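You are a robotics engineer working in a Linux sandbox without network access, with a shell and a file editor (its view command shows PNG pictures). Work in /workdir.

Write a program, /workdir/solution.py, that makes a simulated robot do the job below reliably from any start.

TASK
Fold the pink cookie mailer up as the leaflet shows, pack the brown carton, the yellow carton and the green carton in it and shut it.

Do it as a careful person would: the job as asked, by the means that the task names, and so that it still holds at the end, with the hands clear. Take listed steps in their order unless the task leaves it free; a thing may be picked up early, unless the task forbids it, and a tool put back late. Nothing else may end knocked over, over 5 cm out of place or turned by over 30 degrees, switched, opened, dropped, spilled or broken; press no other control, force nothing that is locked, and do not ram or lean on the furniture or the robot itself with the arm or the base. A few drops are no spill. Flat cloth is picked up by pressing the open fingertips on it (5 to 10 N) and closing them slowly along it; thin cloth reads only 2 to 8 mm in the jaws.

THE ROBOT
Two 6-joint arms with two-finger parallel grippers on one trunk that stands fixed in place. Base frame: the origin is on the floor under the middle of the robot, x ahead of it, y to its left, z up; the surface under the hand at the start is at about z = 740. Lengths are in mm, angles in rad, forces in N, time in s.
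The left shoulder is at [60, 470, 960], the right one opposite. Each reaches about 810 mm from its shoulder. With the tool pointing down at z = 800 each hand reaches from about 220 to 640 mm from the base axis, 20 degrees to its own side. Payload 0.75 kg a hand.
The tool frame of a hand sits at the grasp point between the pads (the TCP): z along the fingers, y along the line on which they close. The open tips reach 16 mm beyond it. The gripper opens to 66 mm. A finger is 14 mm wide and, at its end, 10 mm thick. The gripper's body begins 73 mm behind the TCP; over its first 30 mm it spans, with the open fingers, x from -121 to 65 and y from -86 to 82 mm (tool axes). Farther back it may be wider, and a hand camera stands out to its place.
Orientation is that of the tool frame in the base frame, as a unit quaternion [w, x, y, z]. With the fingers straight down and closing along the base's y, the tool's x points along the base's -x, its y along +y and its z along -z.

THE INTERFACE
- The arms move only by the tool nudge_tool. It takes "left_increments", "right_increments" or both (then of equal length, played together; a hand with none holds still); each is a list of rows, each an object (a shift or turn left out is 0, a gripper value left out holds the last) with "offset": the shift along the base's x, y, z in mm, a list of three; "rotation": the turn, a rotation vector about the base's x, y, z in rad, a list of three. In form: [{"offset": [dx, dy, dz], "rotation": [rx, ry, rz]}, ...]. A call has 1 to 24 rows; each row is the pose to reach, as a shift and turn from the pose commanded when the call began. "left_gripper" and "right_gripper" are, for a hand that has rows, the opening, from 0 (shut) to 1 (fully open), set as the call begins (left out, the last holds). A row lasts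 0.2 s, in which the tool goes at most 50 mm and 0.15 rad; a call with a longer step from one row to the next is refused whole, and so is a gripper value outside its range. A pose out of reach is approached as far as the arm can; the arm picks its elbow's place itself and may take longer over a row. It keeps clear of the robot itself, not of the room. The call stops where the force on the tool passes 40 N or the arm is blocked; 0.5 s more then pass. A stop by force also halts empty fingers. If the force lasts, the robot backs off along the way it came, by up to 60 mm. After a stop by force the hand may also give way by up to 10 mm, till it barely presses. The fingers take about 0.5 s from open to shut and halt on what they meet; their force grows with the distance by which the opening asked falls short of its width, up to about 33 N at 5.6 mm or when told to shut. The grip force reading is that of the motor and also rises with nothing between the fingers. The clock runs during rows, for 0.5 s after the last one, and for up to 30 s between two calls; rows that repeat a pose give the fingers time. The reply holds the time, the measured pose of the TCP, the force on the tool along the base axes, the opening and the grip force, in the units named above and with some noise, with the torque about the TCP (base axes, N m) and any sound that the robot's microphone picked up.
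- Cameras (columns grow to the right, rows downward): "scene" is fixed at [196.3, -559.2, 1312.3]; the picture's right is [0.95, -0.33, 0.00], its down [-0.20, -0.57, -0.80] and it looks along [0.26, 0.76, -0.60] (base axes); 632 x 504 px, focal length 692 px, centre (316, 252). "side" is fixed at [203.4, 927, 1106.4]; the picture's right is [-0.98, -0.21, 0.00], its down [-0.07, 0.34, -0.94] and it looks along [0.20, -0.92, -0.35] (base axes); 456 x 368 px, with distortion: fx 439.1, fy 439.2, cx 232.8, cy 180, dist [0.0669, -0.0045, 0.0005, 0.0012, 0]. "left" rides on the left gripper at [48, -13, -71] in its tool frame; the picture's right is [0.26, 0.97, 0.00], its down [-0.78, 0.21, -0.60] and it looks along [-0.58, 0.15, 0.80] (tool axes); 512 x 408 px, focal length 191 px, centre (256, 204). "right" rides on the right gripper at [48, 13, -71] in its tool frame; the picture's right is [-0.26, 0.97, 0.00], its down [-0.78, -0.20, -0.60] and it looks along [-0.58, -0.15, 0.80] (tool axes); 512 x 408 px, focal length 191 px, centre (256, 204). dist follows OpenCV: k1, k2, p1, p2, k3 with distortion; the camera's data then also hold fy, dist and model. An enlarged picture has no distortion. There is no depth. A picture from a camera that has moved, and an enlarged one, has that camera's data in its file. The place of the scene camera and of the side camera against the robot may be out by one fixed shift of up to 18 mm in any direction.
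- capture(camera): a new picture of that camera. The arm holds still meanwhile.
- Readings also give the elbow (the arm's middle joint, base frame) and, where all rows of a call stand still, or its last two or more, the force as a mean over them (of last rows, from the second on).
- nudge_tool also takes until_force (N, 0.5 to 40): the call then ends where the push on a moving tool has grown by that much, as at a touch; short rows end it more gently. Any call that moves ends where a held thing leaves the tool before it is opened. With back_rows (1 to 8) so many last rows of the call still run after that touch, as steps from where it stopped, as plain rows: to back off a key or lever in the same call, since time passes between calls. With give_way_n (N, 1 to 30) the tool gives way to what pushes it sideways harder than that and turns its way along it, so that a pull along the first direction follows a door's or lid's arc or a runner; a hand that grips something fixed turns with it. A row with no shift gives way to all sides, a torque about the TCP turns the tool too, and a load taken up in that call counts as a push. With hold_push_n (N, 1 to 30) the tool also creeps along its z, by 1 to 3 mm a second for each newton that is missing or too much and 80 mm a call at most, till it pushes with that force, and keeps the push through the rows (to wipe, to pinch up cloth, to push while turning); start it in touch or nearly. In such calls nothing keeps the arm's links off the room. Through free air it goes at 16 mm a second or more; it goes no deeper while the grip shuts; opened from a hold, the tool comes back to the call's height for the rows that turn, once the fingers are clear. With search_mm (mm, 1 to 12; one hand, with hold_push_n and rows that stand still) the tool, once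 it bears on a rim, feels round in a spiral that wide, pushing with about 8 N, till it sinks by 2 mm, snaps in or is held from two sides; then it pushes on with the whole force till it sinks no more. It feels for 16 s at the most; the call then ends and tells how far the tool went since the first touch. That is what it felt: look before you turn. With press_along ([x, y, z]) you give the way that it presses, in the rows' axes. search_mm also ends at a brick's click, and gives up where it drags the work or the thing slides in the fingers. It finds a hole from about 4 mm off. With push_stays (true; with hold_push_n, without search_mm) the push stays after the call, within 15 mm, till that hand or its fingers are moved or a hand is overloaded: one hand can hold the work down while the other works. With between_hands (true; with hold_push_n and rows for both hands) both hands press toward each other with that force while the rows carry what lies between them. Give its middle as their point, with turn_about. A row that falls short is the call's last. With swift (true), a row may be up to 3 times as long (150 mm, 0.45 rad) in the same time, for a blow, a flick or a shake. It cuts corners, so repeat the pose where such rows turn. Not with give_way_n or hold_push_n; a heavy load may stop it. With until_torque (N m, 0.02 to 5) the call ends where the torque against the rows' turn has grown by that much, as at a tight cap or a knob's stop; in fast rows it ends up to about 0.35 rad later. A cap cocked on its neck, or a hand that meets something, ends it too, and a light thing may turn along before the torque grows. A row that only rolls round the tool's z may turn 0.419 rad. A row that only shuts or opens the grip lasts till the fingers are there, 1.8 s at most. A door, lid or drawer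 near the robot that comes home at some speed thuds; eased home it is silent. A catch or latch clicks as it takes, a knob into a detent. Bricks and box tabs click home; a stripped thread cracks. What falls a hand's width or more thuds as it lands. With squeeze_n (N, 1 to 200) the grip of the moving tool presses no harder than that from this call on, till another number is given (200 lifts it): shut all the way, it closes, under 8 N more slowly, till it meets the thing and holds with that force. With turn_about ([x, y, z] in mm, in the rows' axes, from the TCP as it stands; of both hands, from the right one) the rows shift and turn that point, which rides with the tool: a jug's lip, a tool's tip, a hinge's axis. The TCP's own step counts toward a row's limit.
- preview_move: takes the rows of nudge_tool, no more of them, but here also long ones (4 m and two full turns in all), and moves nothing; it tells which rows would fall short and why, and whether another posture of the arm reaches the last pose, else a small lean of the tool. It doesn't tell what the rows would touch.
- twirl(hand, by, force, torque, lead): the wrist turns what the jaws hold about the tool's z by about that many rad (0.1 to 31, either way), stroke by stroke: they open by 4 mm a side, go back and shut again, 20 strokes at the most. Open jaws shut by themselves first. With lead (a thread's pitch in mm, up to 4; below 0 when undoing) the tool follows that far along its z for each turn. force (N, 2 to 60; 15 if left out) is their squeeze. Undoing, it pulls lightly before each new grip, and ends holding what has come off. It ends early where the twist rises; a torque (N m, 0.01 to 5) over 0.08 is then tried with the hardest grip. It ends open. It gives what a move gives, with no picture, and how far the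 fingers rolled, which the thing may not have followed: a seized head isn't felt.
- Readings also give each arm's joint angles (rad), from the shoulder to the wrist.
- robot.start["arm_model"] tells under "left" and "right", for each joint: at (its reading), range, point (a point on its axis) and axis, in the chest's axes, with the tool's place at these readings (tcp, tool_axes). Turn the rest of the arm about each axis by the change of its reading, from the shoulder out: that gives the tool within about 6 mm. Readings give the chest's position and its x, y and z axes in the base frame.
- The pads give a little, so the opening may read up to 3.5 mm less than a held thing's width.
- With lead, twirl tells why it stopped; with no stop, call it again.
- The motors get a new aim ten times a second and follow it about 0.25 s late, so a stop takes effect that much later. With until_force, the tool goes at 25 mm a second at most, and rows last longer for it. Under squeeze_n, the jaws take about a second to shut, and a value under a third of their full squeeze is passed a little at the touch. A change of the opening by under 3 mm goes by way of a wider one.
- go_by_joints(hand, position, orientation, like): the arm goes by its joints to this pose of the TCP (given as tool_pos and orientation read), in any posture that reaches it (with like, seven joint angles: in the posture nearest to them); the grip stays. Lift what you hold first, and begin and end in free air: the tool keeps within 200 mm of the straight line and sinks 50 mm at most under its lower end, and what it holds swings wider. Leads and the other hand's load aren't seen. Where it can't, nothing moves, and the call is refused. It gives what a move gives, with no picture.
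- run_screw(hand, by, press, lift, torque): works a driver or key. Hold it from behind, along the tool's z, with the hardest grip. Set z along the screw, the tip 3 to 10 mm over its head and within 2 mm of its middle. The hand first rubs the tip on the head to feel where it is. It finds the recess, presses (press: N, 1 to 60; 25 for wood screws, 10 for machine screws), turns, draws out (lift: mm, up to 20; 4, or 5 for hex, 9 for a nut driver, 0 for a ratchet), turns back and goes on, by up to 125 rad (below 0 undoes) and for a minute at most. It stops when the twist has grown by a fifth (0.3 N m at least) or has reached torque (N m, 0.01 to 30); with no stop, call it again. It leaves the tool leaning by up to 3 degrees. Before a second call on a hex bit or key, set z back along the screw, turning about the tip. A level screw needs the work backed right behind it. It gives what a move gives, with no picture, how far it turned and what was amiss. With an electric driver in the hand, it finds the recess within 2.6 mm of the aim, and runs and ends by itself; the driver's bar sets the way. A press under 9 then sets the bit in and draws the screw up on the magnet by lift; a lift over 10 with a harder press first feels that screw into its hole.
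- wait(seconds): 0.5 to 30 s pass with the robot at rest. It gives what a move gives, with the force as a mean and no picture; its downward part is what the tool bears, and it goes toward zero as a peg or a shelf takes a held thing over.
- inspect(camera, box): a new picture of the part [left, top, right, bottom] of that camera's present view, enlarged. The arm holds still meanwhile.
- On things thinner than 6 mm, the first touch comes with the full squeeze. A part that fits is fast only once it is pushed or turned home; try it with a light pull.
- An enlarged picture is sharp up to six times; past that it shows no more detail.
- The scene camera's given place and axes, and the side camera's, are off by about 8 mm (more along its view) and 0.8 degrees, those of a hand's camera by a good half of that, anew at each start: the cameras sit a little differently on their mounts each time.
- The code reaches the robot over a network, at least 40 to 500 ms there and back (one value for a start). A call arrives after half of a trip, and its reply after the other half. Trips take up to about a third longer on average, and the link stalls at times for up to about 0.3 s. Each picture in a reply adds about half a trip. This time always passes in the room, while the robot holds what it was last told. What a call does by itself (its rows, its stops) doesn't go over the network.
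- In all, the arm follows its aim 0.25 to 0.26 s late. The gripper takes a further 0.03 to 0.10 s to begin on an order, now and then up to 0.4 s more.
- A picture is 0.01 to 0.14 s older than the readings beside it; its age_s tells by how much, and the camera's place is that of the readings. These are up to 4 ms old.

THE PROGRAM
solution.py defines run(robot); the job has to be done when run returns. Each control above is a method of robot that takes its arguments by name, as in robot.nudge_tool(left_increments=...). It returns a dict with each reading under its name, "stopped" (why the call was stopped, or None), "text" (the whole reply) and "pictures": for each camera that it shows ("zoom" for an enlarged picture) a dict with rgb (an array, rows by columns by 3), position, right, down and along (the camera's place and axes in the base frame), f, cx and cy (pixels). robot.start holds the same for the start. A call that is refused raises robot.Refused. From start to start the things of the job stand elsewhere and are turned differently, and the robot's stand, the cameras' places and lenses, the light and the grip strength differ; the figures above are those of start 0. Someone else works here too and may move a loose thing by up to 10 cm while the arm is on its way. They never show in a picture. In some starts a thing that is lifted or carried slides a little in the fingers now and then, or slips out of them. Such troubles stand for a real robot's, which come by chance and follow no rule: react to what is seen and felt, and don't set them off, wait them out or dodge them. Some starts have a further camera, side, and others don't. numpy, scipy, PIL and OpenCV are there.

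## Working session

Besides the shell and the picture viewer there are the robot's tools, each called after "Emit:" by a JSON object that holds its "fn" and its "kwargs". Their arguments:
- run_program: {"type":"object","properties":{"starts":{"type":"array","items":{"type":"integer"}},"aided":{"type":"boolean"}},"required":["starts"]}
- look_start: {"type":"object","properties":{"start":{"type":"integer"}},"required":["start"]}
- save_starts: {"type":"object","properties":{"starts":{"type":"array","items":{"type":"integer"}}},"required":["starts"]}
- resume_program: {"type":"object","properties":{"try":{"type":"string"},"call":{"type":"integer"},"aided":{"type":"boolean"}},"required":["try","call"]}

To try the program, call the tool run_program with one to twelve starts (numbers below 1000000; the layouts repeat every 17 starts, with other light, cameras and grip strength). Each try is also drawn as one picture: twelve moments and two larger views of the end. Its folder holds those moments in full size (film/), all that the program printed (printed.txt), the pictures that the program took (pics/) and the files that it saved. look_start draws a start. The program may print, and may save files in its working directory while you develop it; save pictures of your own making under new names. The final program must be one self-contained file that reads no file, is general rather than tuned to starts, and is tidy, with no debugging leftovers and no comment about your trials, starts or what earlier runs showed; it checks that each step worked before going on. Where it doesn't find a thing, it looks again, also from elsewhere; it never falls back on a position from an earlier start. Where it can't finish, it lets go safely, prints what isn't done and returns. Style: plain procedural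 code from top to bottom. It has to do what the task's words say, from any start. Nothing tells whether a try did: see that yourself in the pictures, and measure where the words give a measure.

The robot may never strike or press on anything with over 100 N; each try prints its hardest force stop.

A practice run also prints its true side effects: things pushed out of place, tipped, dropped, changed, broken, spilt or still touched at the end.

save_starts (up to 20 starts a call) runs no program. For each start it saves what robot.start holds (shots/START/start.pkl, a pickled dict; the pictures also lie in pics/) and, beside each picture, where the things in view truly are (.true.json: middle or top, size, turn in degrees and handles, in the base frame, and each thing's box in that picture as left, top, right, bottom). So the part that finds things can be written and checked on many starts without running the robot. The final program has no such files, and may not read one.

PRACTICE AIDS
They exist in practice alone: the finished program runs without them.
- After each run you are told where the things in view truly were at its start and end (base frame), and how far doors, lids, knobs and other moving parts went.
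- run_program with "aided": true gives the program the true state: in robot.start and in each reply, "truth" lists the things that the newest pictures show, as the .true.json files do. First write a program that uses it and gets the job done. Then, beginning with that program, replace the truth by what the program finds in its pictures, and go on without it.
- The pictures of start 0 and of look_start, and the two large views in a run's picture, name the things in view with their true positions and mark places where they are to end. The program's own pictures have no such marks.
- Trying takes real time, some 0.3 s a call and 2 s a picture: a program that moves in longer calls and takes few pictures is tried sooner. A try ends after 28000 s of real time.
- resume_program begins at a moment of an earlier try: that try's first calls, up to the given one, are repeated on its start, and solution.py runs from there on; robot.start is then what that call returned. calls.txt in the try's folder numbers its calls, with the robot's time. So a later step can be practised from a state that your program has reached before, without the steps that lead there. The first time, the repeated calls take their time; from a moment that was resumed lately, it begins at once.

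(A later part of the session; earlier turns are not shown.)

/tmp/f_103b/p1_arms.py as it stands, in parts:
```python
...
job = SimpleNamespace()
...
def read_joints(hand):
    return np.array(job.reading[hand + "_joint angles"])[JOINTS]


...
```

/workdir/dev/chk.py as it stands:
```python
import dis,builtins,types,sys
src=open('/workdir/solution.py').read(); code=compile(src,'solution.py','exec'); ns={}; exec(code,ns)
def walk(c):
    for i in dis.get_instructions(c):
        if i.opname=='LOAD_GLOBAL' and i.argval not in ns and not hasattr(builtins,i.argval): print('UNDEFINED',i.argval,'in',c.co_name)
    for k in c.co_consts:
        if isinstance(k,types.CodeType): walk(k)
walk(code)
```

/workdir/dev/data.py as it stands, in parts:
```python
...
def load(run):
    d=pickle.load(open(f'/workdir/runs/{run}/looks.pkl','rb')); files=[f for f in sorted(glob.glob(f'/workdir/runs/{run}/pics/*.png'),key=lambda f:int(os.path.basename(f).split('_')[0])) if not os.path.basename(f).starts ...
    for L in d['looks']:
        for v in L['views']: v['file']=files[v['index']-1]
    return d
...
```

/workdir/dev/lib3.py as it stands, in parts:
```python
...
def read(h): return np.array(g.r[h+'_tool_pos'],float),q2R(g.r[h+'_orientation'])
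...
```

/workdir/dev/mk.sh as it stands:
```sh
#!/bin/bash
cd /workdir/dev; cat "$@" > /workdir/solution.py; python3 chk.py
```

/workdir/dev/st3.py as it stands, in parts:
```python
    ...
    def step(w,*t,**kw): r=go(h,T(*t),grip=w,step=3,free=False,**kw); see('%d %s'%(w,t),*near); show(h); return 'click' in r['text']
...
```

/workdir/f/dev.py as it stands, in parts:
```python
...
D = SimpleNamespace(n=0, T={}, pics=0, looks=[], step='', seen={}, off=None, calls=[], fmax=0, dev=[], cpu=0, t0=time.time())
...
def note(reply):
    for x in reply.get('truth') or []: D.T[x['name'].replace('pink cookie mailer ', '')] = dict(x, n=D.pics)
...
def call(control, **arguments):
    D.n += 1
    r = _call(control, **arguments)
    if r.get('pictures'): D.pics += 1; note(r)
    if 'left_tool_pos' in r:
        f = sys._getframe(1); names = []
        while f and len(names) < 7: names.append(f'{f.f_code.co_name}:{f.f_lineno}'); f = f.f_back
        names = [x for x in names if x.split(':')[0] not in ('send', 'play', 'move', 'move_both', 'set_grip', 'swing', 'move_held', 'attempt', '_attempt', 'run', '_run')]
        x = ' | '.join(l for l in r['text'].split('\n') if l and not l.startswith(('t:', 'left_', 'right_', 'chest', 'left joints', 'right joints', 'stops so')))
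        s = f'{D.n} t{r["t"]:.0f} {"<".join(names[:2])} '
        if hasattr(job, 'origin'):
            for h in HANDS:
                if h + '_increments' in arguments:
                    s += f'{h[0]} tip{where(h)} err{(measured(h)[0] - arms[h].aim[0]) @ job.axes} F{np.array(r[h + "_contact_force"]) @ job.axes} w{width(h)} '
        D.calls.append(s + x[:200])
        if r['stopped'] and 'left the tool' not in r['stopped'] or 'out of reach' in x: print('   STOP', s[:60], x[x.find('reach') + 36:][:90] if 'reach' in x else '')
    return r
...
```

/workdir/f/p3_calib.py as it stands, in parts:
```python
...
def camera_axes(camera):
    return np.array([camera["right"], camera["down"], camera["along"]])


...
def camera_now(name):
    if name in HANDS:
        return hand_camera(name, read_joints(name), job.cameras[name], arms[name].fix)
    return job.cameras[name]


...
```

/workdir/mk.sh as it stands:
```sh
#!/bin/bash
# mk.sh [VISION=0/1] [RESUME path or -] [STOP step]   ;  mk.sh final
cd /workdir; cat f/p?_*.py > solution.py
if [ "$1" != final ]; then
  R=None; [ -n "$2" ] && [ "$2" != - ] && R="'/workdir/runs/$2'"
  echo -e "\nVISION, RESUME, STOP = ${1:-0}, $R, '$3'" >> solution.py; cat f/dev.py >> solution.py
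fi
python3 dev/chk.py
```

```bash
cd /workdir && python3 - <<'E'
p='/workdir/f/dev.py'; s=open(p).read()
s=s.replace("""    if r.get('pictures'): D.pics += 1; note(r)
""","""    if r.get('pictures'): D.pics += 1; note(r)
    if arguments.get('squeeze_n') == 15 and D.step.startswith('pack'): job.taken = (read_joints('right'), camera_now('right')['position'], camera_axes(camera_now('right')), {k: v.copy() for k, v in job.cartons.items()})
""")
open(p,'w').write(s)
E
./mk.sh 0 && python3 - <<'E'
import pickle
for s in (12,0,8,9,13,16,4,15,1,7,3,5):
    r=pickle.load(open(f'/workdir/shots/{s}/start.pkl','rb')); print(s,int(abs(r['left_tool_pos'][0]*10+r['right_tool_pos'][1]*10))%4, end='; ')
E
```

```text
12 0; 0 2; 8 0; 9 3; 13 2; 16 2; 4 3; 15 1; 1 0; 7 0; 3 3; 5 1; 
```

Emit:
{"fn": "run_program", "kwargs": {"starts": [12,0,8,9,13,5,4,15], "aided": true}}

```text
start 12: the program ran to its end; ended at 834 s after 389 calls; force stops 2, the hardest at 40 N; side effects: none; picture: runs/104_start12/film.png
truly, at the start (base frame, mm): pink cookie mailer middle [359.0, 110.0, 741.0], turned -81.0 degrees; brown carton middle [499.0, -126.0, 754.0], turned -180.0 degrees; pink cookie mailer inside top [363.0, 111.0, 743.0], turned -81.0 degrees; yellow carton middle [381.0, -163.0, 754.0], turned 39.0 degrees; green carton middle [273.0, -218.0, 754.0], turned 24.0 degrees; orange star disc middle [368.0, -436.0, 760.0], turned -90.0 degrees; blue clover disc middle [448.0, -436.0, 760.0], turned -90.0 degrees; pink cookie mailer right inner wall middle [386.0, -74.0, 741.0], turned to -0.0 degrees (shut 90.0, open 0.0); wooden disc rest middle [368.0, -436.0, 749.0], turned -90.0 degrees; yellow flower disc middle [288.0, -436.0, 760.0], turned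 -90.0 degrees; pink cookie mailer right wall top middle [382.0, -43.0, 741.0], turned to -0.0 degrees (shut 90.0, open 0.0); pink cookie mailer front wall middle [279.0, 99.0, 741.0], turned to 0.0 degrees (shut 90.0, open 0.0); red press knob middle [543.0, -436.0, 754.0], turned -90.0 degrees; pink cookie mailer left front ear middle [264.0, 210.0, 741.0], turned to -0.0 degrees (shut 90.0, open 0.0); pink cookie mailer right outer wall middle [377.0, -11.0, 741.0], turned to -0.0 degrees (shut 90.0, open 0.0); pink cookie mailer right front ear middle [297.0, -12.0, 741.0], turned to -0.0 degrees (shut 90.0, open 0.0)
truly, at the end (base frame, mm): pink cookie mailer middle [375.0, 25.0, 741.0], turned -89.0 degrees; brown carton middle [502.0, -245.0, 754.0], turned 90.0 degrees; pink cookie mailer inside top [379.0, 25.0, 743.0], turned -89.0 degrees; yellow carton middle [383.0, -247.0, 754.0], turned 91.0 degrees; green carton middle [292.0, -245.0, 754.0], turned 91.0 degrees; pink cookie mailer left inner wall middle [374.0, 129.0, 805.0], turned to 71.5 degrees (shut 90.0, open 0.0); pink cookie mailer left lid wing middle [443.0, 129.0, 848.0], turned to 0.8 degrees (shut 90.0, open 0.0); pink cookie mailer right lid wing middle [446.0, -77.0, 848.0], turned to 0.6 degrees (shut 90.0, open 0.0); pink cookie mailer tuck flap middle [458.0, 26.0, 922.0], turned to 0.5 degrees (shut 90.0, open 0.0); pink cookie mailer left wall top middle [373.0, 154.0, 791.0], turned to 32.9 degrees (shut 90.0, open 0.0); pink cookie mailer left front ear middle [342.0, 115.0, 771.0], turned to 87.7 degrees (shut 90.0, open 0.0); pink cookie mailer right front ear middle [344.0, -64.0, 771.0], turned to 93.9 degrees (shut 90.0, open 0.0); pink cookie mailer lid middle [445.0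, 26.0, 848.0], turned to -0.2 degrees (shut 90.0, open 0.0); pink cookie mailer left outer wall middle [374.0, 136.0, 764.0], turned to 51.9 degrees (shut 90.0, open 0.0); pink cookie mailer left back ear middle [408.0, 117.0, 772.0], turned to 83.9 degrees (shut 90.0, open 0.0); pink cookie mailer right back ear middle [410.0, -68.0, 772.0], turned to 82.6 degrees (shut 90.0, open 0.0)
truly, parts that move: pink cookie mailer right inner wall turns from 90 (shut) to 0 (open) degrees: -0 at the start, -0 to 1.9 on the way, 1.3 at the end; pink cookie mailer right wall top turns from 90 (shut) to 0 (open) degrees: -0 at the start, -0.3 to 2.3 on the way, 1.3 at the end; pink cookie mailer front wall turns from 90 (shut) to 0 (open) degrees: 0 at the start, -16.6 to 141.7 on the way, 84.5 at the end; pink cookie mailer left front ear turns from 90 (shut) to 0 (open) degrees: -0 at the start, -40.2 to 151 on the way, 87.7 at the end; pink cookie mailer right outer wall turns from 90 (shut) to 0 (open) degrees: -0 at the start, -2.1 to 5.3 on the way, 0.8 at the end; pink cookie mailer right front ear turns from 90 (shut) to 0 (open) degrees: -0 at the start, -10.9 to 161.6 on the way, 93.9 at the end; pink cookie mailer left inner wall turns from 90 (shut) to 0 (open) degrees: -0 at the start, -0 to 124 on the way, 71.5 at the end; pink cookie mailer left wall top turns from 90 (shut) to 0 (open) degrees: -0 at the start, -0 to 61.7 on the way, 32.9 at the end
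vary 146 10
cal 45 105.0 [365.9 105.8   7.6] ['scene', 'side'] off [ 6.9 -4.2] -1.4
113 t244  [366 106   8] > slide_blank
132 t281 rfe=3 [324 133  23] > rfb
205 t443 front=39 back=71 rfe=-0 [393  21   6] > crease_front
223 t490 front=84 lfe=-20 rw=4 [412  28  15] > fold_ears left
253 t561 back=75 tuck=3 lfe=87 lbe=83 rbe=4 rw=8 [377  17   0] > fold_ears right
283 t630 rfe=95 rbe=84 rw=0 [380  24   0] > shut_side left
327 t709 tuck=-0 lo=48 lt=35 li=67 [385  25   0] > shut_side left
   STOP 345 t752 roll_side:1649<shut_side:1685 l tip[-0.8 52.5 64. ] 
shut_side: stopped in row 15 (left hand): the force on the tool passed its limit at 40 N (the readings are from after the stop); the commanded pose is now the measured one
358 t772 back=78 lo=51 lt=39 ri=3 [383  20  -1] > shut_side left
   STOP 376 t812 roll_side:1649<shut_side:1685 l tip[-2.4 52.  63.8] 
shut_side: stopped in row 15 (left hand): the force on the tool passed its limit at 40 N (the readings are from after the stop); the commanded pose is now the measured one
389 t831  [382  20   0] > shut_side left
END 389 t831 real 21:45+1533 pics 118 cpu 16 | front=84 back=80 lfe=86 lbe=82 lo=52 lt=40 li=64 rfe=95 rbe=85 ri=3 [381.8  19.7  -0.3]

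start 0: the program ran to its end; ended at 841 s after 413 calls; force stops 3, the hardest at 40 N; side effects: none; picture: runs/104_start0/film.png
truly, at the start (base frame, mm): pink cookie mailer middle [286.0, 252.0, 741.0], turned -81.0 degrees; brown carton middle [331.0, -70.0, 754.0], turned 148.0 degrees; pink cookie mailer inside top [290.0, 253.0, 743.0], turned -81.0 degrees; yellow carton middle [350.0, -159.0, 754.0], turned 72.0 degrees; green carton middle [485.0, -68.0, 754.0], turned -68.0 degrees; pink cookie mailer back wall middle [365.0, 266.0, 741.0], turned to -0.0 degrees (shut 90.0, open 0.0); pink cookie mailer lid middle [443.0, 279.0, 741.0], turned to -0.0 degrees (shut 90.0, open 0.0); pink cookie mailer left lid wing middle [426.0, 380.0, 741.0], turned to 0.0 degrees (shut 90.0, open 0.0); pink cookie mailer left back ear middle [345.0, 376.0, 741.0], turned to 0.0 degrees (shut 90.0, open 0.0); pink cookie mailer tuck flap middle [517.0, 291.0, 741.0], turned to -0.0 degrees (shut 90.0, open 0.0); pink cookie mailer left outer wall middle [266.0, 373.0, 741.0], turned to -0.0 degrees (shut 90.0, open 0.0); pink cookie mailer right lid wing middle [460.0, 177.0, 741.0], turned to 0.0 degrees (shut 90.0, open 0.0); pink cookie mailer right back ear middle [382.0, 155.0, 741.0], turned to 0.0 degrees (shut 90.0, open 0.0); pink cookie mailer left wall top middle [260.0, 405.0, 741.0], turned to -0.0 degrees (shut 90.0, open 0.0); pink cookie mailer left inner wall middle [255.0, 436.0, 741.0], turned to -0.0 degrees (shut 90.0, open 0.0); pink cookie mailer right outer wall middle [306.0, 132.0, 741.0], turned to -0.0 degrees (shut 90.0, open 0.0)
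truly, at the end (base frame, mm): pink cookie mailer middle [385.0, 16.0, 741.0], turned -90.0 degrees; brown carton middle [434.0, -256.0, 754.0], turned -89.0 degrees; pink cookie mailer inside top [389.0, 16.0, 743.0], turned -90.0 degrees; yellow carton middle [348.0, -254.0, 754.0], turned -90.0 degrees; green carton middle [532.0, -255.0, 754.0], turned -89.0 degrees; pink cookie mailer left inner wall middle [385.0, 121.0, 806.0], turned to 70.8 degrees (shut 90.0, open 0.0); pink cookie mailer left lid wing middle [467.0, 120.0, 845.0], turned to 0.7 degrees (shut 90.0, open 0.0); pink cookie mailer right lid wing middle [468.0, -86.0, 845.0], turned to 0.5 degrees (shut 90.0, open 0.0); pink cookie mailer left wall top middle [384.0, 146.0, 790.0], turned to 32.2 degrees (shut 90.0, open 0.0); pink cookie mailer right front ear middle [352.0, -76.0, 772.0], turned to 84.5 degrees (shut 90.0, open 0.0); pink cookie mailer left front ear middle [351.0, 107.0, 772.0], turned to 88.2 degrees (shut 90.0, open 0.0); pink cookie mailer tuck flap middle [490.0, 17.0, 917.0], turned to 0.1 degrees (shut 90.0, open 0.0); pink cookie mailer left outer wall middle [385.0, 128.0, 764.0], turned to 51.5 degrees (shut 90.0, open 0.0); pink cookie mailer lid middle [468.0, 17.0, 845.0], turned to -0.1 degrees (shut 90.0, open 0.0); pink cookie mailer right back ear middle [424.0, -76.0, 774.0], turned to 83.0 degrees (shut 90.0, open 0.0); pink cookie mailer left back ear middle [423.0, 109.0, 774.0], turned to 84.3 degrees (shut 90.0, open 0.0)
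truly, parts that move: pink cookie mailer back wall turns from 90 (shut) to 0 (open) degrees: -0 at the start, -0 to 137.7 on the way, 73.2 at the end; pink cookie mailer lid turns from 90 (shut) to 0 (open) degrees: -0 at the start, -0.4 to 2.7 on the way, -0.1 at the end; pink cookie mailer left lid wing turns from 90 (shut) to 0 (open) degrees: 0 at the start, 0 to 0.9 on the way, 0.7 at the end; pink cookie mailer left back ear turns from 90 (shut) to 0 (open) degrees: 0 at the start, 0 to 144.9 on the way, 84.3 at the end; pink cookie mailer tuck flap turns from 90 (shut) to 0 (open) degrees: -0 at the start, -0 to 0.1 on the way, 0.1 at the end; pink cookie mailer left outer wall turns from 90 (shut) to 0 (open) degrees: -0 at the start, -0.1 to 90.5 on the way, 51.5 at the end; pink cookie mailer right lid wing turns from 90 (shut) to 0 (open) degrees: 0 at the start, 0 to 0.6 on the way, 0.5 at the end; pink cookie mailer right back ear turns from 90 (shut) to 0 (open) degrees: 0 at the start, -1.2 to 144.5 on the way, 83 at the end
vary 138 25
cal 48 142.2 [290.5 254.2   9.5] ['scene', 'side'] off [4.5 2.2] 0.5
116 t270  [290 254   9] > slide_blank
135 t303  [315 144  23] > rfb
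   STOP 153 t337 scoop_front:1474<raise_front_and_back:1504 l tip[   
raise_front_and_back: stopped in row 11 (left hand): the force on the tool passed its limit at 40 N (the readings are from after the stop); the commanded pose is now the measured one
167 t356  [323 147  24] > rfb
229 t491 front=37 back=70 lfe=-6 [397  20   8] > crease_front
247 t535 front=81 lfe=-18 [419  25  18] > fold_ears left
277 t598 back=74 lfe=89 lbe=84 [377  19   1] > fold_ears right
306 t660 rfe=86 rbe=84 [373  21   0] > shut_side left
   349 track True lt 58/32 FIX li 58/71
349 t727 lo=48 lt=32 li=58 [387  19   1] > shut_side left
   360 track True front 78/90
   STOP 367 t766 roll_side:1649<shut_side:1685 l tip[-1.3 52.8 64. ] 
shut_side: stopped in row 15 (left hand): the force on the tool passed its limit at 40 N (the readings are from after the stop); the commanded pose is now the measured one
   380 track True lt 44/32 li 61/71
380 t784 front=77 lo=51 lt=44 rt=4 ri=3 [384  16   0] > shut_side left
   STOP 400 t823 roll_side:1649<shut_side:1685 l tip[-0.9 51.4 64. ] 
shut_side: stopped in row 15 (left hand): the force on the tool passed its limit at 40 N (the readings are from after the stop); the commanded pose is now the measured one
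   413 track True lt 48/32 FIX li 55/71 FIX
413 t840 front=81 lt=32 li=71 [389  19   0] > shut_side left
END 413 t840 real 21:45+1586 pics 126 cpu 15 | front=81 back=73 lfe=88 lbe=83 lo=52 lt=32 li=71 rfe=86 rbe=84 rt=4 ri=4 [389.3  19.1   0.4]

start 8: the program ran to its end; ended at 733 s after 381 calls; force stops 2, the hardest at 42 N; side effects: none; picture: runs/104_start8/film.png
truly, at the start (base frame, mm): pink cookie mailer middle [377.0, 93.0, 741.0], turned -64.0 degrees; brown carton middle [342.0, -130.0, 754.0], turned 79.0 degrees; pink cookie mailer inside top [380.0, 95.0, 743.0], turned -64.0 degrees; yellow carton middle [573.0, -59.0, 754.0], turned -37.0 degrees; green carton middle [549.0, -219.0, 754.0], turned -20.0 degrees; pink cookie mailer front wall middle [305.0, 59.0, 741.0], turned to 0.0 degrees (shut 90.0, open 0.0); pink cookie mailer left front ear middle [257.0, 160.0, 741.0], turned to -0.0 degrees (shut 90.0, open 0.0); pink cookie mailer left outer wall middle [323.0, 204.0, 741.0], turned to -0.0 degrees (shut 90.0, open 0.0); pink cookie mailer back wall middle [449.0, 129.0, 741.0], turned to -0.0 degrees (shut 90.0, open 0.0); pink cookie mailer left wall top middle [309.0, 233.0, 741.0], turned to -0.0 degrees (shut 90.0, open 0.0); pink cookie mailer right front ear middle [355.0, -42.0, 741.0], turned to -0.0 degrees (shut 90.0, open 0.0); pink cookie mailer left back ear middle [399.0, 229.0, 741.0], turned to 0.0 degrees (shut 90.0, open 0.0); pink cookie mailer right outer wall middle [430.0, -17.0, 741.0], turned to -0.0 degrees (shut 90.0, open 0.0); pink cookie mailer left inner wall middle [296.0, 261.0, 741.0], turned to -0.0 degrees (shut 90.0, open 0.0); pink cookie mailer right back ear middle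 [497.0, 27.0, 741.0], turned to 0.0 degrees (shut 90.0, open 0.0); pink cookie mailer right wall top middle [444.0, -46.0, 741.0], turned to -0.0 degrees (shut 90.0, open 0.0)
truly, at the end (base frame, mm): pink cookie mailer middle [376.0, 24.0, 741.0], turned -90.0 degrees; brown carton middle [352.0, -248.0, 754.0], turned 91.0 degrees; pink cookie mailer inside top [380.0, 24.0, 743.0], turned -90.0 degrees; yellow carton middle [470.0, -243.0, 754.0], turned -89.0 degrees; green carton middle [559.0, -245.0, 754.0], turned -90.0 degrees; pink cookie mailer left inner wall middle [376.0, 128.0, 806.0], turned to 70.5 degrees (shut 90.0, open 0.0); pink cookie mailer right lid wing middle [454.0, -80.0, 846.0], turned to 0.3 degrees (shut 90.0, open 0.0); pink cookie mailer left lid wing middle [455.0, 127.0, 846.0], turned to 0.8 degrees (shut 90.0, open 0.0); pink cookie mailer left wall top middle [376.0, 153.0, 791.0], turned to 32.6 degrees (shut 90.0, open 0.0); pink cookie mailer tuck flap middle [473.0, 23.0, 919.0], turned to 0.5 degrees (shut 90.0, open 0.0); pink cookie mailer right front ear middle [345.0, -66.0, 770.0], turned to 91.4 degrees (shut 90.0, open 0.0); pink cookie mailer left front ear middle [346.0, 114.0, 770.0], turned to 89.2 degrees (shut 90.0, open 0.0); pink cookie mailer lid middle [455.0, 23.0, 846.0], turned to -0.1 degrees (shut 90.0, open 0.0); pink cookie mailer left outer wall middle [376.0, 135.0, 764.0], turned to 51.7 degrees (shut 90.0, open 0.0); pink cookie mailer right back ear middle [413.0, -69.0, 774.0], turned to 83.4 degrees (shut 90.0, open 0.0); pink cookie mailer left back ear middle [413.0, 117.0, 774.0], turned to 81.7 degrees (shut 90.0, open 0.0)
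truly, parts that move: pink cookie mailer front wall turns from 90 (shut) to 0 (open) degrees: 0 at the start, -13 to 144.9 on the way, 86.3 at the end; pink cookie mailer left front ear turns from 90 (shut) to 0 (open) degrees: -0 at the start, -26.7 to 154.5 on the way, 89.2 at the end; pink cookie mailer left outer wall turns from 90 (shut) to 0 (open) degrees: -0 at the start, -2.1 to 90.5 on the way, 51.7 at the end; pink cookie mailer back wall turns from 90 (shut) to 0 (open) degrees: -0 at the start, -0 to 89.4 on the way, 75.6 at the end; pink cookie mailer left wall top turns from 90 (shut) to 0 (open) degrees: -0 at the start, -0.4 to 58.7 on the way, 32.6 at the end; pink cookie mailer right front ear turns from 90 (shut) to 0 (open) degrees: -0 at the start, -19 to 158.1 on the way, 91.4 at the end; pink cookie mailer left back ear turns from 90 (shut) to 0 (open) degrees: 0 at the start, 0 to 142.6 on the way, 81.7 at the end; pink cookie mailer right outer wall turns from 90 (shut) to 0 (open) degrees: -0 at the start, -2.1 to 5.1 on the way, 0.9 at the end
vary 146 10
cal 48 107.3 [386.5  89.1  25. ] ['scene', 'side'] off [ 9.5 -3.9] -1.0
119 t255  [386  89  25] > slide_blank
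139 t290  [322 132  25] > rfb
201 t408 front=36 back=72 [396  23   7] > crease_front
219 t450 front=86 lfe=-6 rfe=-7 [414  26  15] > fold_ears left
248 t510 back=76 lfe=89 lbe=82 [378  21   0] > fold_ears right
279 t571 rfe=94 rbe=86 [379  19   0] > shut_side left
319 t631 lo=49 lt=39 li=63 rt=4 [385  24  -1] > shut_side left
   STOP 337 t667 roll_side:1649<shut_side:1685 l tip[-0.5 58.9 64.5] 
shut_side: stopped in row 15 (left hand): the force on the tool passed its limit at 42 N (the readings are from after the stop); the commanded pose is now the measured one
350 t684 tuck=3 [390  16  -2] > shut_side left
   361 track True li 60/70
   STOP 368 t717 roll_side:1649<shut_side:1685 l tip[-2.1 59.8 65.5] 
shut_side: stopped in row 15 (left hand): the force on the tool passed its limit at 40 N (the readings are from after the stop); the commanded pose is now the measured one
   381 track True lt 45/33 li 58/70
381 t732 lt=45 li=58 [386  20  -1] > shut_side left
END 381 t732 real 21:45+1395 pics 115 cpu 16 | front=86 back=76 tuck=3 lfe=88 lbe=82 lo=52 lt=45 li=58 rfe=92 rbe=85 rt=3 [386.3  20.3  -0.7]

start 9: the program ran to its end; ended at 801 s after 411 calls; force stops 2, the hardest at 40 N; side effects: none; picture: runs/104_start9/film.png
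truly, at the start (base frame, mm): pink cookie mailer middle [251.0, 62.0, 741.0], turned -101.0 degrees; brown carton middle [323.0, -202.0, 754.0], turned -5.0 degrees; pink cookie mailer inside top [254.0, 61.0, 743.0], turned -101.0 degrees; yellow carton middle [525.0, -94.0, 754.0], turned 89.0 degrees; green carton middle [419.0, -224.0, 754.0], turned -177.0 degrees; pink cookie mailer back wall middle [330.0, 47.0, 741.0], turned to -0.0 degrees (shut 90.0, open 0.0); pink cookie mailer right lid wing middle [388.0, -69.0, 741.0], turned to 0.0 degrees (shut 90.0, open 0.0); pink cookie mailer lid middle [407.0, 32.0, 741.0], turned to -0.0 degrees (shut 90.0, open 0.0); pink cookie mailer left back ear middle [349.0, 158.0, 741.0], turned to 0.0 degrees (shut 90.0, open 0.0); pink cookie mailer right back ear middle [307.0, -63.0, 741.0], turned to 0.0 degrees (shut 90.0, open 0.0); pink cookie mailer left lid wing middle [427.0, 134.0, 741.0], turned to 0.0 degrees (shut 90.0, open 0.0); pink cookie mailer left outer wall middle [273.0, 182.0, 741.0], turned to -0.0 degrees (shut 90.0, open 0.0); pink cookie mailer right inner wall middle [216.0, -121.0, 741.0], turned to -0.0 degrees (shut 90.0, open 0.0); pink cookie mailer tuck flap middle [481.0, 18.0, 741.0], turned to -0.0 degrees (shut 90.0, open 0.0); pink cookie mailer right wall top middle [222.0, -90.0, 741.0], turned to -0.0 degrees (shut 90.0, open 0.0); pink cookie mailer left wall top middle [279.0, 214.0, 741.0], turned to -0.0 degrees (shut 90.0, open 0.0)
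truly, at the end (base frame, mm): pink cookie mailer middle [375.0, 17.0, 741.0], turned -91.0 degrees; brown carton middle [325.0, -253.0, 754.0], turned 91.0 degrees; pink cookie mailer inside top [379.0, 17.0, 743.0], turned -91.0 degrees; yellow carton middle [526.0, -251.0, 754.0], turned 90.0 degrees; green carton middle [419.0, -251.0, 754.0], turned 91.0 degrees; pink cookie mailer right lid wing middle [441.0, -87.0, 849.0], turned to 0.4 degrees (shut 90.0, open 0.0); pink cookie mailer tuck flap middle [449.0, 16.0, 923.0], turned to 0.6 degrees (shut 90.0, open 0.0); pink cookie mailer left lid wing middle [443.0, 119.0, 849.0], turned to 0.7 degrees (shut 90.0, open 0.0); pink cookie mailer left inner wall middle [376.0, 121.0, 805.0], turned to 70.0 degrees (shut 90.0, open 0.0); pink cookie mailer left wall top middle [377.0, 146.0, 791.0], turned to 34.5 degrees (shut 90.0, open 0.0); pink cookie mailer right front ear middle [342.0, -71.0, 771.0], turned to 92.7 degrees (shut 90.0, open 0.0); pink cookie mailer left front ear middle [344.0, 108.0, 771.0], turned to 88.2 degrees (shut 90.0, open 0.0); pink cookie mailer lid middle [442.0, 16.0, 848.0], turned to 5.4 degrees (shut 90.0, open 0.0); pink cookie mailer left outer wall middle [376.0, 128.0, 764.0], turned to 51.7 degrees (shut 90.0, open 0.0); pink cookie mailer right back ear middle [408.0, -75.0, 773.0], turned to 86.1 degrees (shut 90.0, open 0.0); pink cookie mailer left back ear middle [411.0, 109.0, 773.0], turned to 83.7 degrees (shut 90.0, open 0.0)
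truly, parts that move: pink cookie mailer back wall turns from 90 (shut) to 0 (open) degrees: -0 at the start, -0 to 87.3 on the way, 79.2 at the end; pink cookie mailer right lid wing turns from 90 (shut) to 0 (open) degrees: 0 at the start, 0 to 0.5 on the way, 0.4 at the end; pink cookie mailer lid turns from 90 (shut) to 0 (open) degrees: -0 at the start, -0.2 to 17.6 on the way, 5.4 at the end; pink cookie mailer left back ear turns from 90 (shut) to 0 (open) degrees: 0 at the start, 0 to 145.6 on the way, 83.7 at the end; pink cookie mailer right back ear turns from 90 (shut) to 0 (open) degrees: 0 at the start, -6.5 to 149.4 on the way, 86.1 at the end; pink cookie mailer left lid wing turns from 90 (shut) to 0 (open) degrees: 0 at the start, 0 to 0.9 on the way, 0.7 at the end; pink cookie mailer left outer wall turns from 90 (shut) to 0 (open) degrees: -0 at the start, -1.8 to 90.5 on the way, 51.7 at the end; pink cookie mailer right inner wall turns from 90 (shut) to 0 (open) degrees: -0 at the start, -0 to 1.8 on the way, 1.3 at the end
vary 150 15
cal 48 101.1 [256.5  61.3 -10.6] ['scene', 'side'] off [ 5.5 -0.7] 0.4
118 t238  [256  61 -11] > slide_blank
138 t273  [307 115  14] > slide_blank
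157 t304  [318 135  24] > rfb
230 t456 front=38 back=73 lid=5 [390  22   5] > crease_front
248 t500 front=85 lfe=-17 [408  25  14] > fold_ears left
277 t562 lfe=89 lbe=84 [376  19   0] > fold_ears right
306 t623 back=78 rfe=94 rbe=87 [377  20   0] > shut_side left
   349 track True lt 51/34 FIX
349 t690 lbe=88 lo=51 lt=34 li=63 rt=4 [383  18  -1] > shut_side left
   STOP 367 t730 roll_side:1649<shut_side:1685 l tip[ 2.4 60.  64.6] 
shut_side: stopped in row 15 (left hand): the force on the tool passed its limit at 40 N (the readings are from after the stop); the commanded pose is now the measured one
380 t748 lbe=84 lt=41 [382  17  -1] > shut_side left
   STOP 398 t783 roll_side:1649<shut_side:1685 l tip[ 1.1 56.1 64.7] 
shut_side: stopped in row 15 (left hand): the force on the tool passed its limit at 40 N (the readings are from after the stop); the commanded pose is now the measured one
411 t800 lfe=85 [382  16  -1] > shut_side left
END 411 t800 real 21:45+1493 pics 127 cpu 18 | front=85 back=80 lid=4 lfe=85 lbe=81 lo=51 lt=40 li=65 rfe=95 rbe=88 rt=3 [381.5  16.4  -0.8]

start 13: the program ran to its end; ended at 753 s after 402 calls; force stops 3, the hardest at 40 N; side effects: none; picture: runs/104_start13/film.png
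truly, at the start (base frame, mm): pink cookie mailer middle [403.0, 130.0, 741.0], turned -128.0 degrees; brown carton middle [333.0, -163.0, 754.0], turned -83.0 degrees; pink cookie mailer inside top [406.0, 127.0, 743.0], turned -128.0 degrees; yellow carton middle [443.0, -192.0, 754.0], turned 20.0 degrees; green carton middle [592.0, -176.0, 754.0], turned 14.0 degrees; pink cookie mailer right outer wall middle [328.0, 32.0, 741.0], turned to -0.0 degrees (shut 90.0, open 0.0); pink cookie mailer right front ear middle [272.0, 89.0, 741.0], turned to -0.0 degrees (shut 90.0, open 0.0); pink cookie mailer front wall middle [339.0, 178.0, 741.0], turned to 0.0 degrees (shut 90.0, open 0.0); pink cookie mailer right wall top middle [308.0, 7.0, 741.0], turned to -0.0 degrees (shut 90.0, open 0.0); pink cookie mailer right back ear middle [397.0, -8.0, 741.0], turned to 0.0 degrees (shut 90.0, open 0.0); pink cookie mailer back wall middle [467.0, 80.0, 741.0], turned to -0.0 degrees (shut 90.0, open 0.0); pink cookie mailer right inner wall middle [289.0, -18.0, 741.0], turned to -0.0 degrees (shut 90.0, open 0.0); pink cookie mailer left front ear middle [409.0, 267.0, 741.0], turned to -0.0 degrees (shut 90.0, open 0.0); pink cookie mailer left outer wall middle [478.0, 227.0, 741.0], turned to -0.0 degrees (shut 90.0, open 0.0); pink cookie mailer right lid wing middle [466.0, -50.0, 741.0], turned to 0.0 degrees (shut 90.0, open 0.0); pink cookie mailer lid middle [529.0, 32.0, 741.0], turned to -0.0 degrees (shut 90.0, open 0.0)
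truly, at the end (base frame, mm): pink cookie mailer middle [384.0, 15.0, 741.0], turned -92.0 degrees; brown carton middle [333.0, -253.0, 754.0], turned -90.0 degrees; pink cookie mailer inside top [388.0, 15.0, 743.0], turned -92.0 degrees; yellow carton middle [416.0, -276.0, 754.0], turned 12.0 degrees; green carton middle [592.0, -176.0, 754.0], turned 14.0 degrees; pink cookie mailer left inner wall middle [386.0, 119.0, 806.0], turned to 71.3 degrees (shut 90.0, open 0.0); pink cookie mailer right lid wing middle [462.0, -90.0, 846.0], turned to 0.4 degrees (shut 90.0, open 0.0); pink cookie mailer left lid wing middle [467.0, 116.0, 846.0], turned to 0.7 degrees (shut 90.0, open 0.0); pink cookie mailer left wall top middle [387.0, 145.0, 791.0], turned to 32.0 degrees (shut 90.0, open 0.0); pink cookie mailer tuck flap middle [485.0, 12.0, 918.0], turned to 0.0 degrees (shut 90.0, open 0.0); pink cookie mailer right front ear middle [349.0, -77.0, 771.0], turned to 83.3 degrees (shut 90.0, open 0.0); pink cookie mailer left front ear middle [354.0, 108.0, 771.0], turned to 83.6 degrees (shut 90.0, open 0.0); pink cookie mailer left outer wall middle [387.0, 126.0, 764.0], turned to 51.7 degrees (shut 90.0, open 0.0); pink cookie mailer lid middle [464.0, 13.0, 845.0], turned to -0.3 degrees (shut 90.0, open 0.0); pink cookie mailer right back ear middle [418.0, -79.0, 774.0], turned to 82.1 degrees (shut 90.0, open 0.0); pink cookie mailer left back ear middle [424.0, 107.0, 774.0], turned to 81.5 degrees (shut 90.0, open 0.0)
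truly, parts that move: pink cookie mailer right outer wall turns from 90 (shut) to 0 (open) degrees: -0 at the start, -1.3 to 5.5 on the way, 0.8 at the end; pink cookie mailer right front ear turns from 90 (shut) to 0 (open) degrees: -0 at the start, -12.2 to 144.7 on the way, 83.3 at the end; pink cookie mailer front wall turns from 90 (shut) to 0 (open) degrees: 0 at the start, -9.7 to 142.3 on the way, 84.7 at the end; pink cookie mailer right wall top turns from 90 (shut) to 0 (open) degrees: -0 at the start, -0.3 to 2.3 on the way, 1.2 at the end; pink cookie mailer right back ear turns from 90 (shut) to 0 (open) degrees: 0 at the start, -1 to 143.5 on the way, 82.1 at the end; pink cookie mailer back wall turns from 90 (shut) to 0 (open) degrees: -0 at the start, -0 to 137.5 on the way, 74.3 at the end; pink cookie mailer right inner wall turns from 90 (shut) to 0 (open) degrees: -0 at the start, -0 to 1.9 on the way, 1.3 at the end; pink cookie mailer left front ear turns from 90 (shut) to 0 (open) degrees: -0 at the start, -35.9 to 144.8 on the way, 83.6 at the end
vary 138 25
cal 45 97.8 [401.7 130.2 -37.2] ['scene', 'side'] off [-1.3  0.2] 0.8
set_aside: the yellow carton isn't in the fingers
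89 t170  [402 130 -37] > slide_blank
   103 track False
114 t208 ro=3 [342 140  14] > slide_blank
133 t238 lfe=5 [321 135  24] > rfb
   STOP 149 t267 scoop_front:1474<raise_front_and_back:1504 l tip[   
raise_front_and_back: stopped in row 4 (left hand): the force on the tool passed its limit at 40 N (the readings are from after the stop); the commanded pose is now the measured one
163 t286  [334 141  24] > rfb
227 t422 front=36 back=70 lfe=0 ro=-0 [398  21   7] > crease_front
245 t464 front=85 lfe=-18 [417  25  16] > fold_ears left
274 t526 back=74 lfe=86 lbe=84 rt=3 [379  18   0] > fold_ears right
303 t588 rfe=84 rbe=83 [376  21  -1] > shut_side left
339 t644 lfe=82 lo=52 lt=39 li=65 [380  24   0] > shut_side left
   STOP 358 t684 roll_side:1649<shut_side:1685 l tip[-1.  53.9 66.2] 
shut_side: stopped in row 15 (left hand): the force on the tool passed its limit at 40 N (the readings are from after the stop); the commanded pose is now the measured one
371 t702 lbe=79 [383  21  -1] > shut_side left
   STOP 389 t736 roll_side:1649<shut_side:1685 l tip[-0.7 56.6 65.6] 
shut_side: stopped in row 15 (left hand): the force on the tool passed its limit at 40 N (the readings are from after the stop); the commanded pose is now the measured one
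402 t752  [384  16  -1] > shut_side left
END 402 t752 real 21:45+1439 pics 133 cpu 19 | front=85 back=74 lfe=81 lbe=80 lo=52 lt=38 li=65 rfe=84 rbe=83 rt=5 [384.1  15.8  -1.2]

start 5: the program ran to its end; ended at 809 s after 388 calls; force stops 2, the hardest at 40 N; side effects: none; picture: runs/104_start5/film.png
truly, at the start (base frame, mm): pink cookie mailer middle [363.0, 147.0, 741.0], turned -102.0 degrees; brown carton middle [431.0, -146.0, 754.0], turned -90.0 degrees; pink cookie mailer inside top [367.0, 147.0, 743.0], turned -102.0 degrees; yellow carton middle [532.0, -99.0, 754.0], turned -154.0 degrees; green carton middle [478.0, -259.0, 754.0], turned -8.0 degrees; pink cookie mailer right outer wall middle [337.0, 28.0, 741.0], turned to -0.0 degrees (shut 90.0, open 0.0); pink cookie mailer front wall middle [285.0, 165.0, 741.0], turned to 0.0 degrees (shut 90.0, open 0.0); pink cookie mailer right front ear middle [262.0, 55.0, 741.0], turned to -0.0 degrees (shut 90.0, open 0.0); pink cookie mailer back wall middle [442.0, 130.0, 741.0], turned to -0.0 degrees (shut 90.0, open 0.0); pink cookie mailer right wall top middle [330.0, -4.0, 741.0], turned to -0.0 degrees (shut 90.0, open 0.0); pink cookie mailer right back ear middle [416.0, 21.0, 741.0], turned to 0.0 degrees (shut 90.0, open 0.0); pink cookie mailer right inner wall middle [323.0, -35.0, 741.0], turned to -0.0 degrees (shut 90.0, open 0.0); pink cookie mailer left outer wall middle [389.0, 267.0, 741.0], turned to -0.0 degrees (shut 90.0, open 0.0); pink cookie mailer left front ear middle [310.0, 274.0, 741.0], turned to -0.0 degrees (shut 90.0, open 0.0); pink cookie mailer lid middle [519.0, 113.0, 741.0], turned to -0.0 degrees (shut 90.0, open 0.0); pink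 cookie mailer right lid wing middle [497.0, 12.0, 741.0], turned to 0.0 degrees (shut 90.0, open 0.0)
truly, at the end (base frame, mm): pink cookie mailer middle [380.0, 19.0, 741.0], turned -91.0 degrees; brown carton middle [347.0, -254.0, 754.0], turned -90.0 degrees; pink cookie mailer inside top [384.0, 19.0, 743.0], turned -91.0 degrees; yellow carton middle [566.0, -252.0, 754.0], turned -90.0 degrees; green carton middle [478.0, -259.0, 754.0], turned -8.0 degrees; pink cookie mailer right lid wing middle [450.0, -86.0, 848.0], turned to 0.5 degrees (shut 90.0, open 0.0); pink cookie mailer left inner wall middle [382.0, 122.0, 805.0], turned to 70.2 degrees (shut 90.0, open 0.0); pink cookie mailer left lid wing middle [453.0, 121.0, 848.0], turned to 0.7 degrees (shut 90.0, open 0.0); pink cookie mailer tuck flap middle [465.0, 17.0, 922.0], turned to 0.4 degrees (shut 90.0, open 0.0); pink cookie mailer left wall top middle [382.0, 148.0, 791.0], turned to 34.9 degrees (shut 90.0, open 0.0); pink cookie mailer right front ear middle [348.0, -72.0, 770.0], turned to 87.6 degrees (shut 90.0, open 0.0); pink cookie mailer left front ear middle [351.0, 111.0, 770.0], turned to 84.0 degrees (shut 90.0, open 0.0); pink cookie mailer lid middle [451.0, 18.0, 848.0], turned to 0.0 degrees (shut 90.0, open 0.0); pink cookie mailer left outer wall middle [382.0, 130.0, 764.0], turned to 51.6 degrees (shut 90.0, open 0.0); pink cookie mailer right back ear middle [413.0, -75.0, 773.0], turned to 82.3 degrees (shut 90.0, open 0.0); pink cookie mailer left back ear middle [416.0, 112.0, 773.0], turned to 81.0 degrees (shut 90.0, open 0.0)
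truly, parts that move: pink cookie mailer right outer wall turns from 90 (shut) to 0 (open) degrees: -0 at the start, -2.4 to 4.9 on the way, 0.8 at the end; pink cookie mailer front wall turns from 90 (shut) to 0 (open) degrees: 0 at the start, -13.1 to 146.3 on the way, 87 at the end; pink cookie mailer right front ear turns from 90 (shut) to 0 (open) degrees: -0 at the start, -22.4 to 151.8 on the way, 87.6 at the end; pink cookie mailer back wall turns from 90 (shut) to 0 (open) degrees: -0 at the start, -0 to 88.9 on the way, 79.5 at the end; pink cookie mailer right wall top turns from 90 (shut) to 0 (open) degrees: -0 at the start, -0.3 to 2.2 on the way, 1.2 at the end; pink cookie mailer right back ear turns from 90 (shut) to 0 (open) degrees: 0 at the start, -3.9 to 143.1 on the way, 82.3 at the end; pink cookie mailer right inner wall turns from 90 (shut) to 0 (open) degrees: -0 at the start, -0 to 1.8 on the way, 1.3 at the end; pink cookie mailer left outer wall turns from 90 (shut) to 0 (open) degrees: -0 at the start, -1.8 to 90.5 on the way, 51.6 at the end
vary 146 25
cal 45 113.7 [369.4 148.8 -12.4] ['scene', 'side'] off [6.4 1.8] -0.4
set_aside: the brown carton isn't in the fingers
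110 t239  [369 149 -12] > slide_blank
129 t273 lfe=3 [332 137  21] > rfb
204 t442 front=38 back=72 lfe=-0 [389  24   5] > crease_front
222 t487 front=87 lfe=-7 rfe=-9 [407  29  14] > fold_ears left
251 t551 back=76 lfe=86 lbe=84 [377  19   0] > fold_ears right
280 t615 rfe=88 rbe=83 [377  22   0] > shut_side left
   325 track True lt 22/34 li 80/70
325 t691 back=80 lbe=81 lo=52 lt=22 li=80 rt=3 [387  20  -1] > shut_side left
   STOP 343 t733 roll_side:1649<shut_side:1685 l tip[-2.  55.5 63.2] 
shut_side: stopped in row 15 (left hand): the force on the tool passed its limit at 40 N (the readings are from after the stop); the commanded pose is now the measured one
   356 track True lt 25/35
356 t750 lfe=83 lt=25 [384  21  -1] > shut_side left
   STOP 375 t789 roll_side:1649<shut_side:1685 l tip[-1.8 55.  63.5] 
shut_side: stopped in row 15 (left hand): the force on the tool passed its limit at 40 N (the readings are from after the stop); the commanded pose is now the measured one
388 t808 li=77 ri=3 [387  20  -1] > shut_side left
END 388 t808 real 21:45+1551 pics 118 cpu 17 | front=87 back=80 lfe=83 lbe=79 lo=53 lt=26 li=77 rfe=89 rbe=84 rt=4 ri=3 [386.7  19.8  -0.8]

start 4: the program ran to its end; ended at 870 s after 385 calls; force stops 2, the hardest at 40 N; side effects: none; picture: runs/104_start4/film.png
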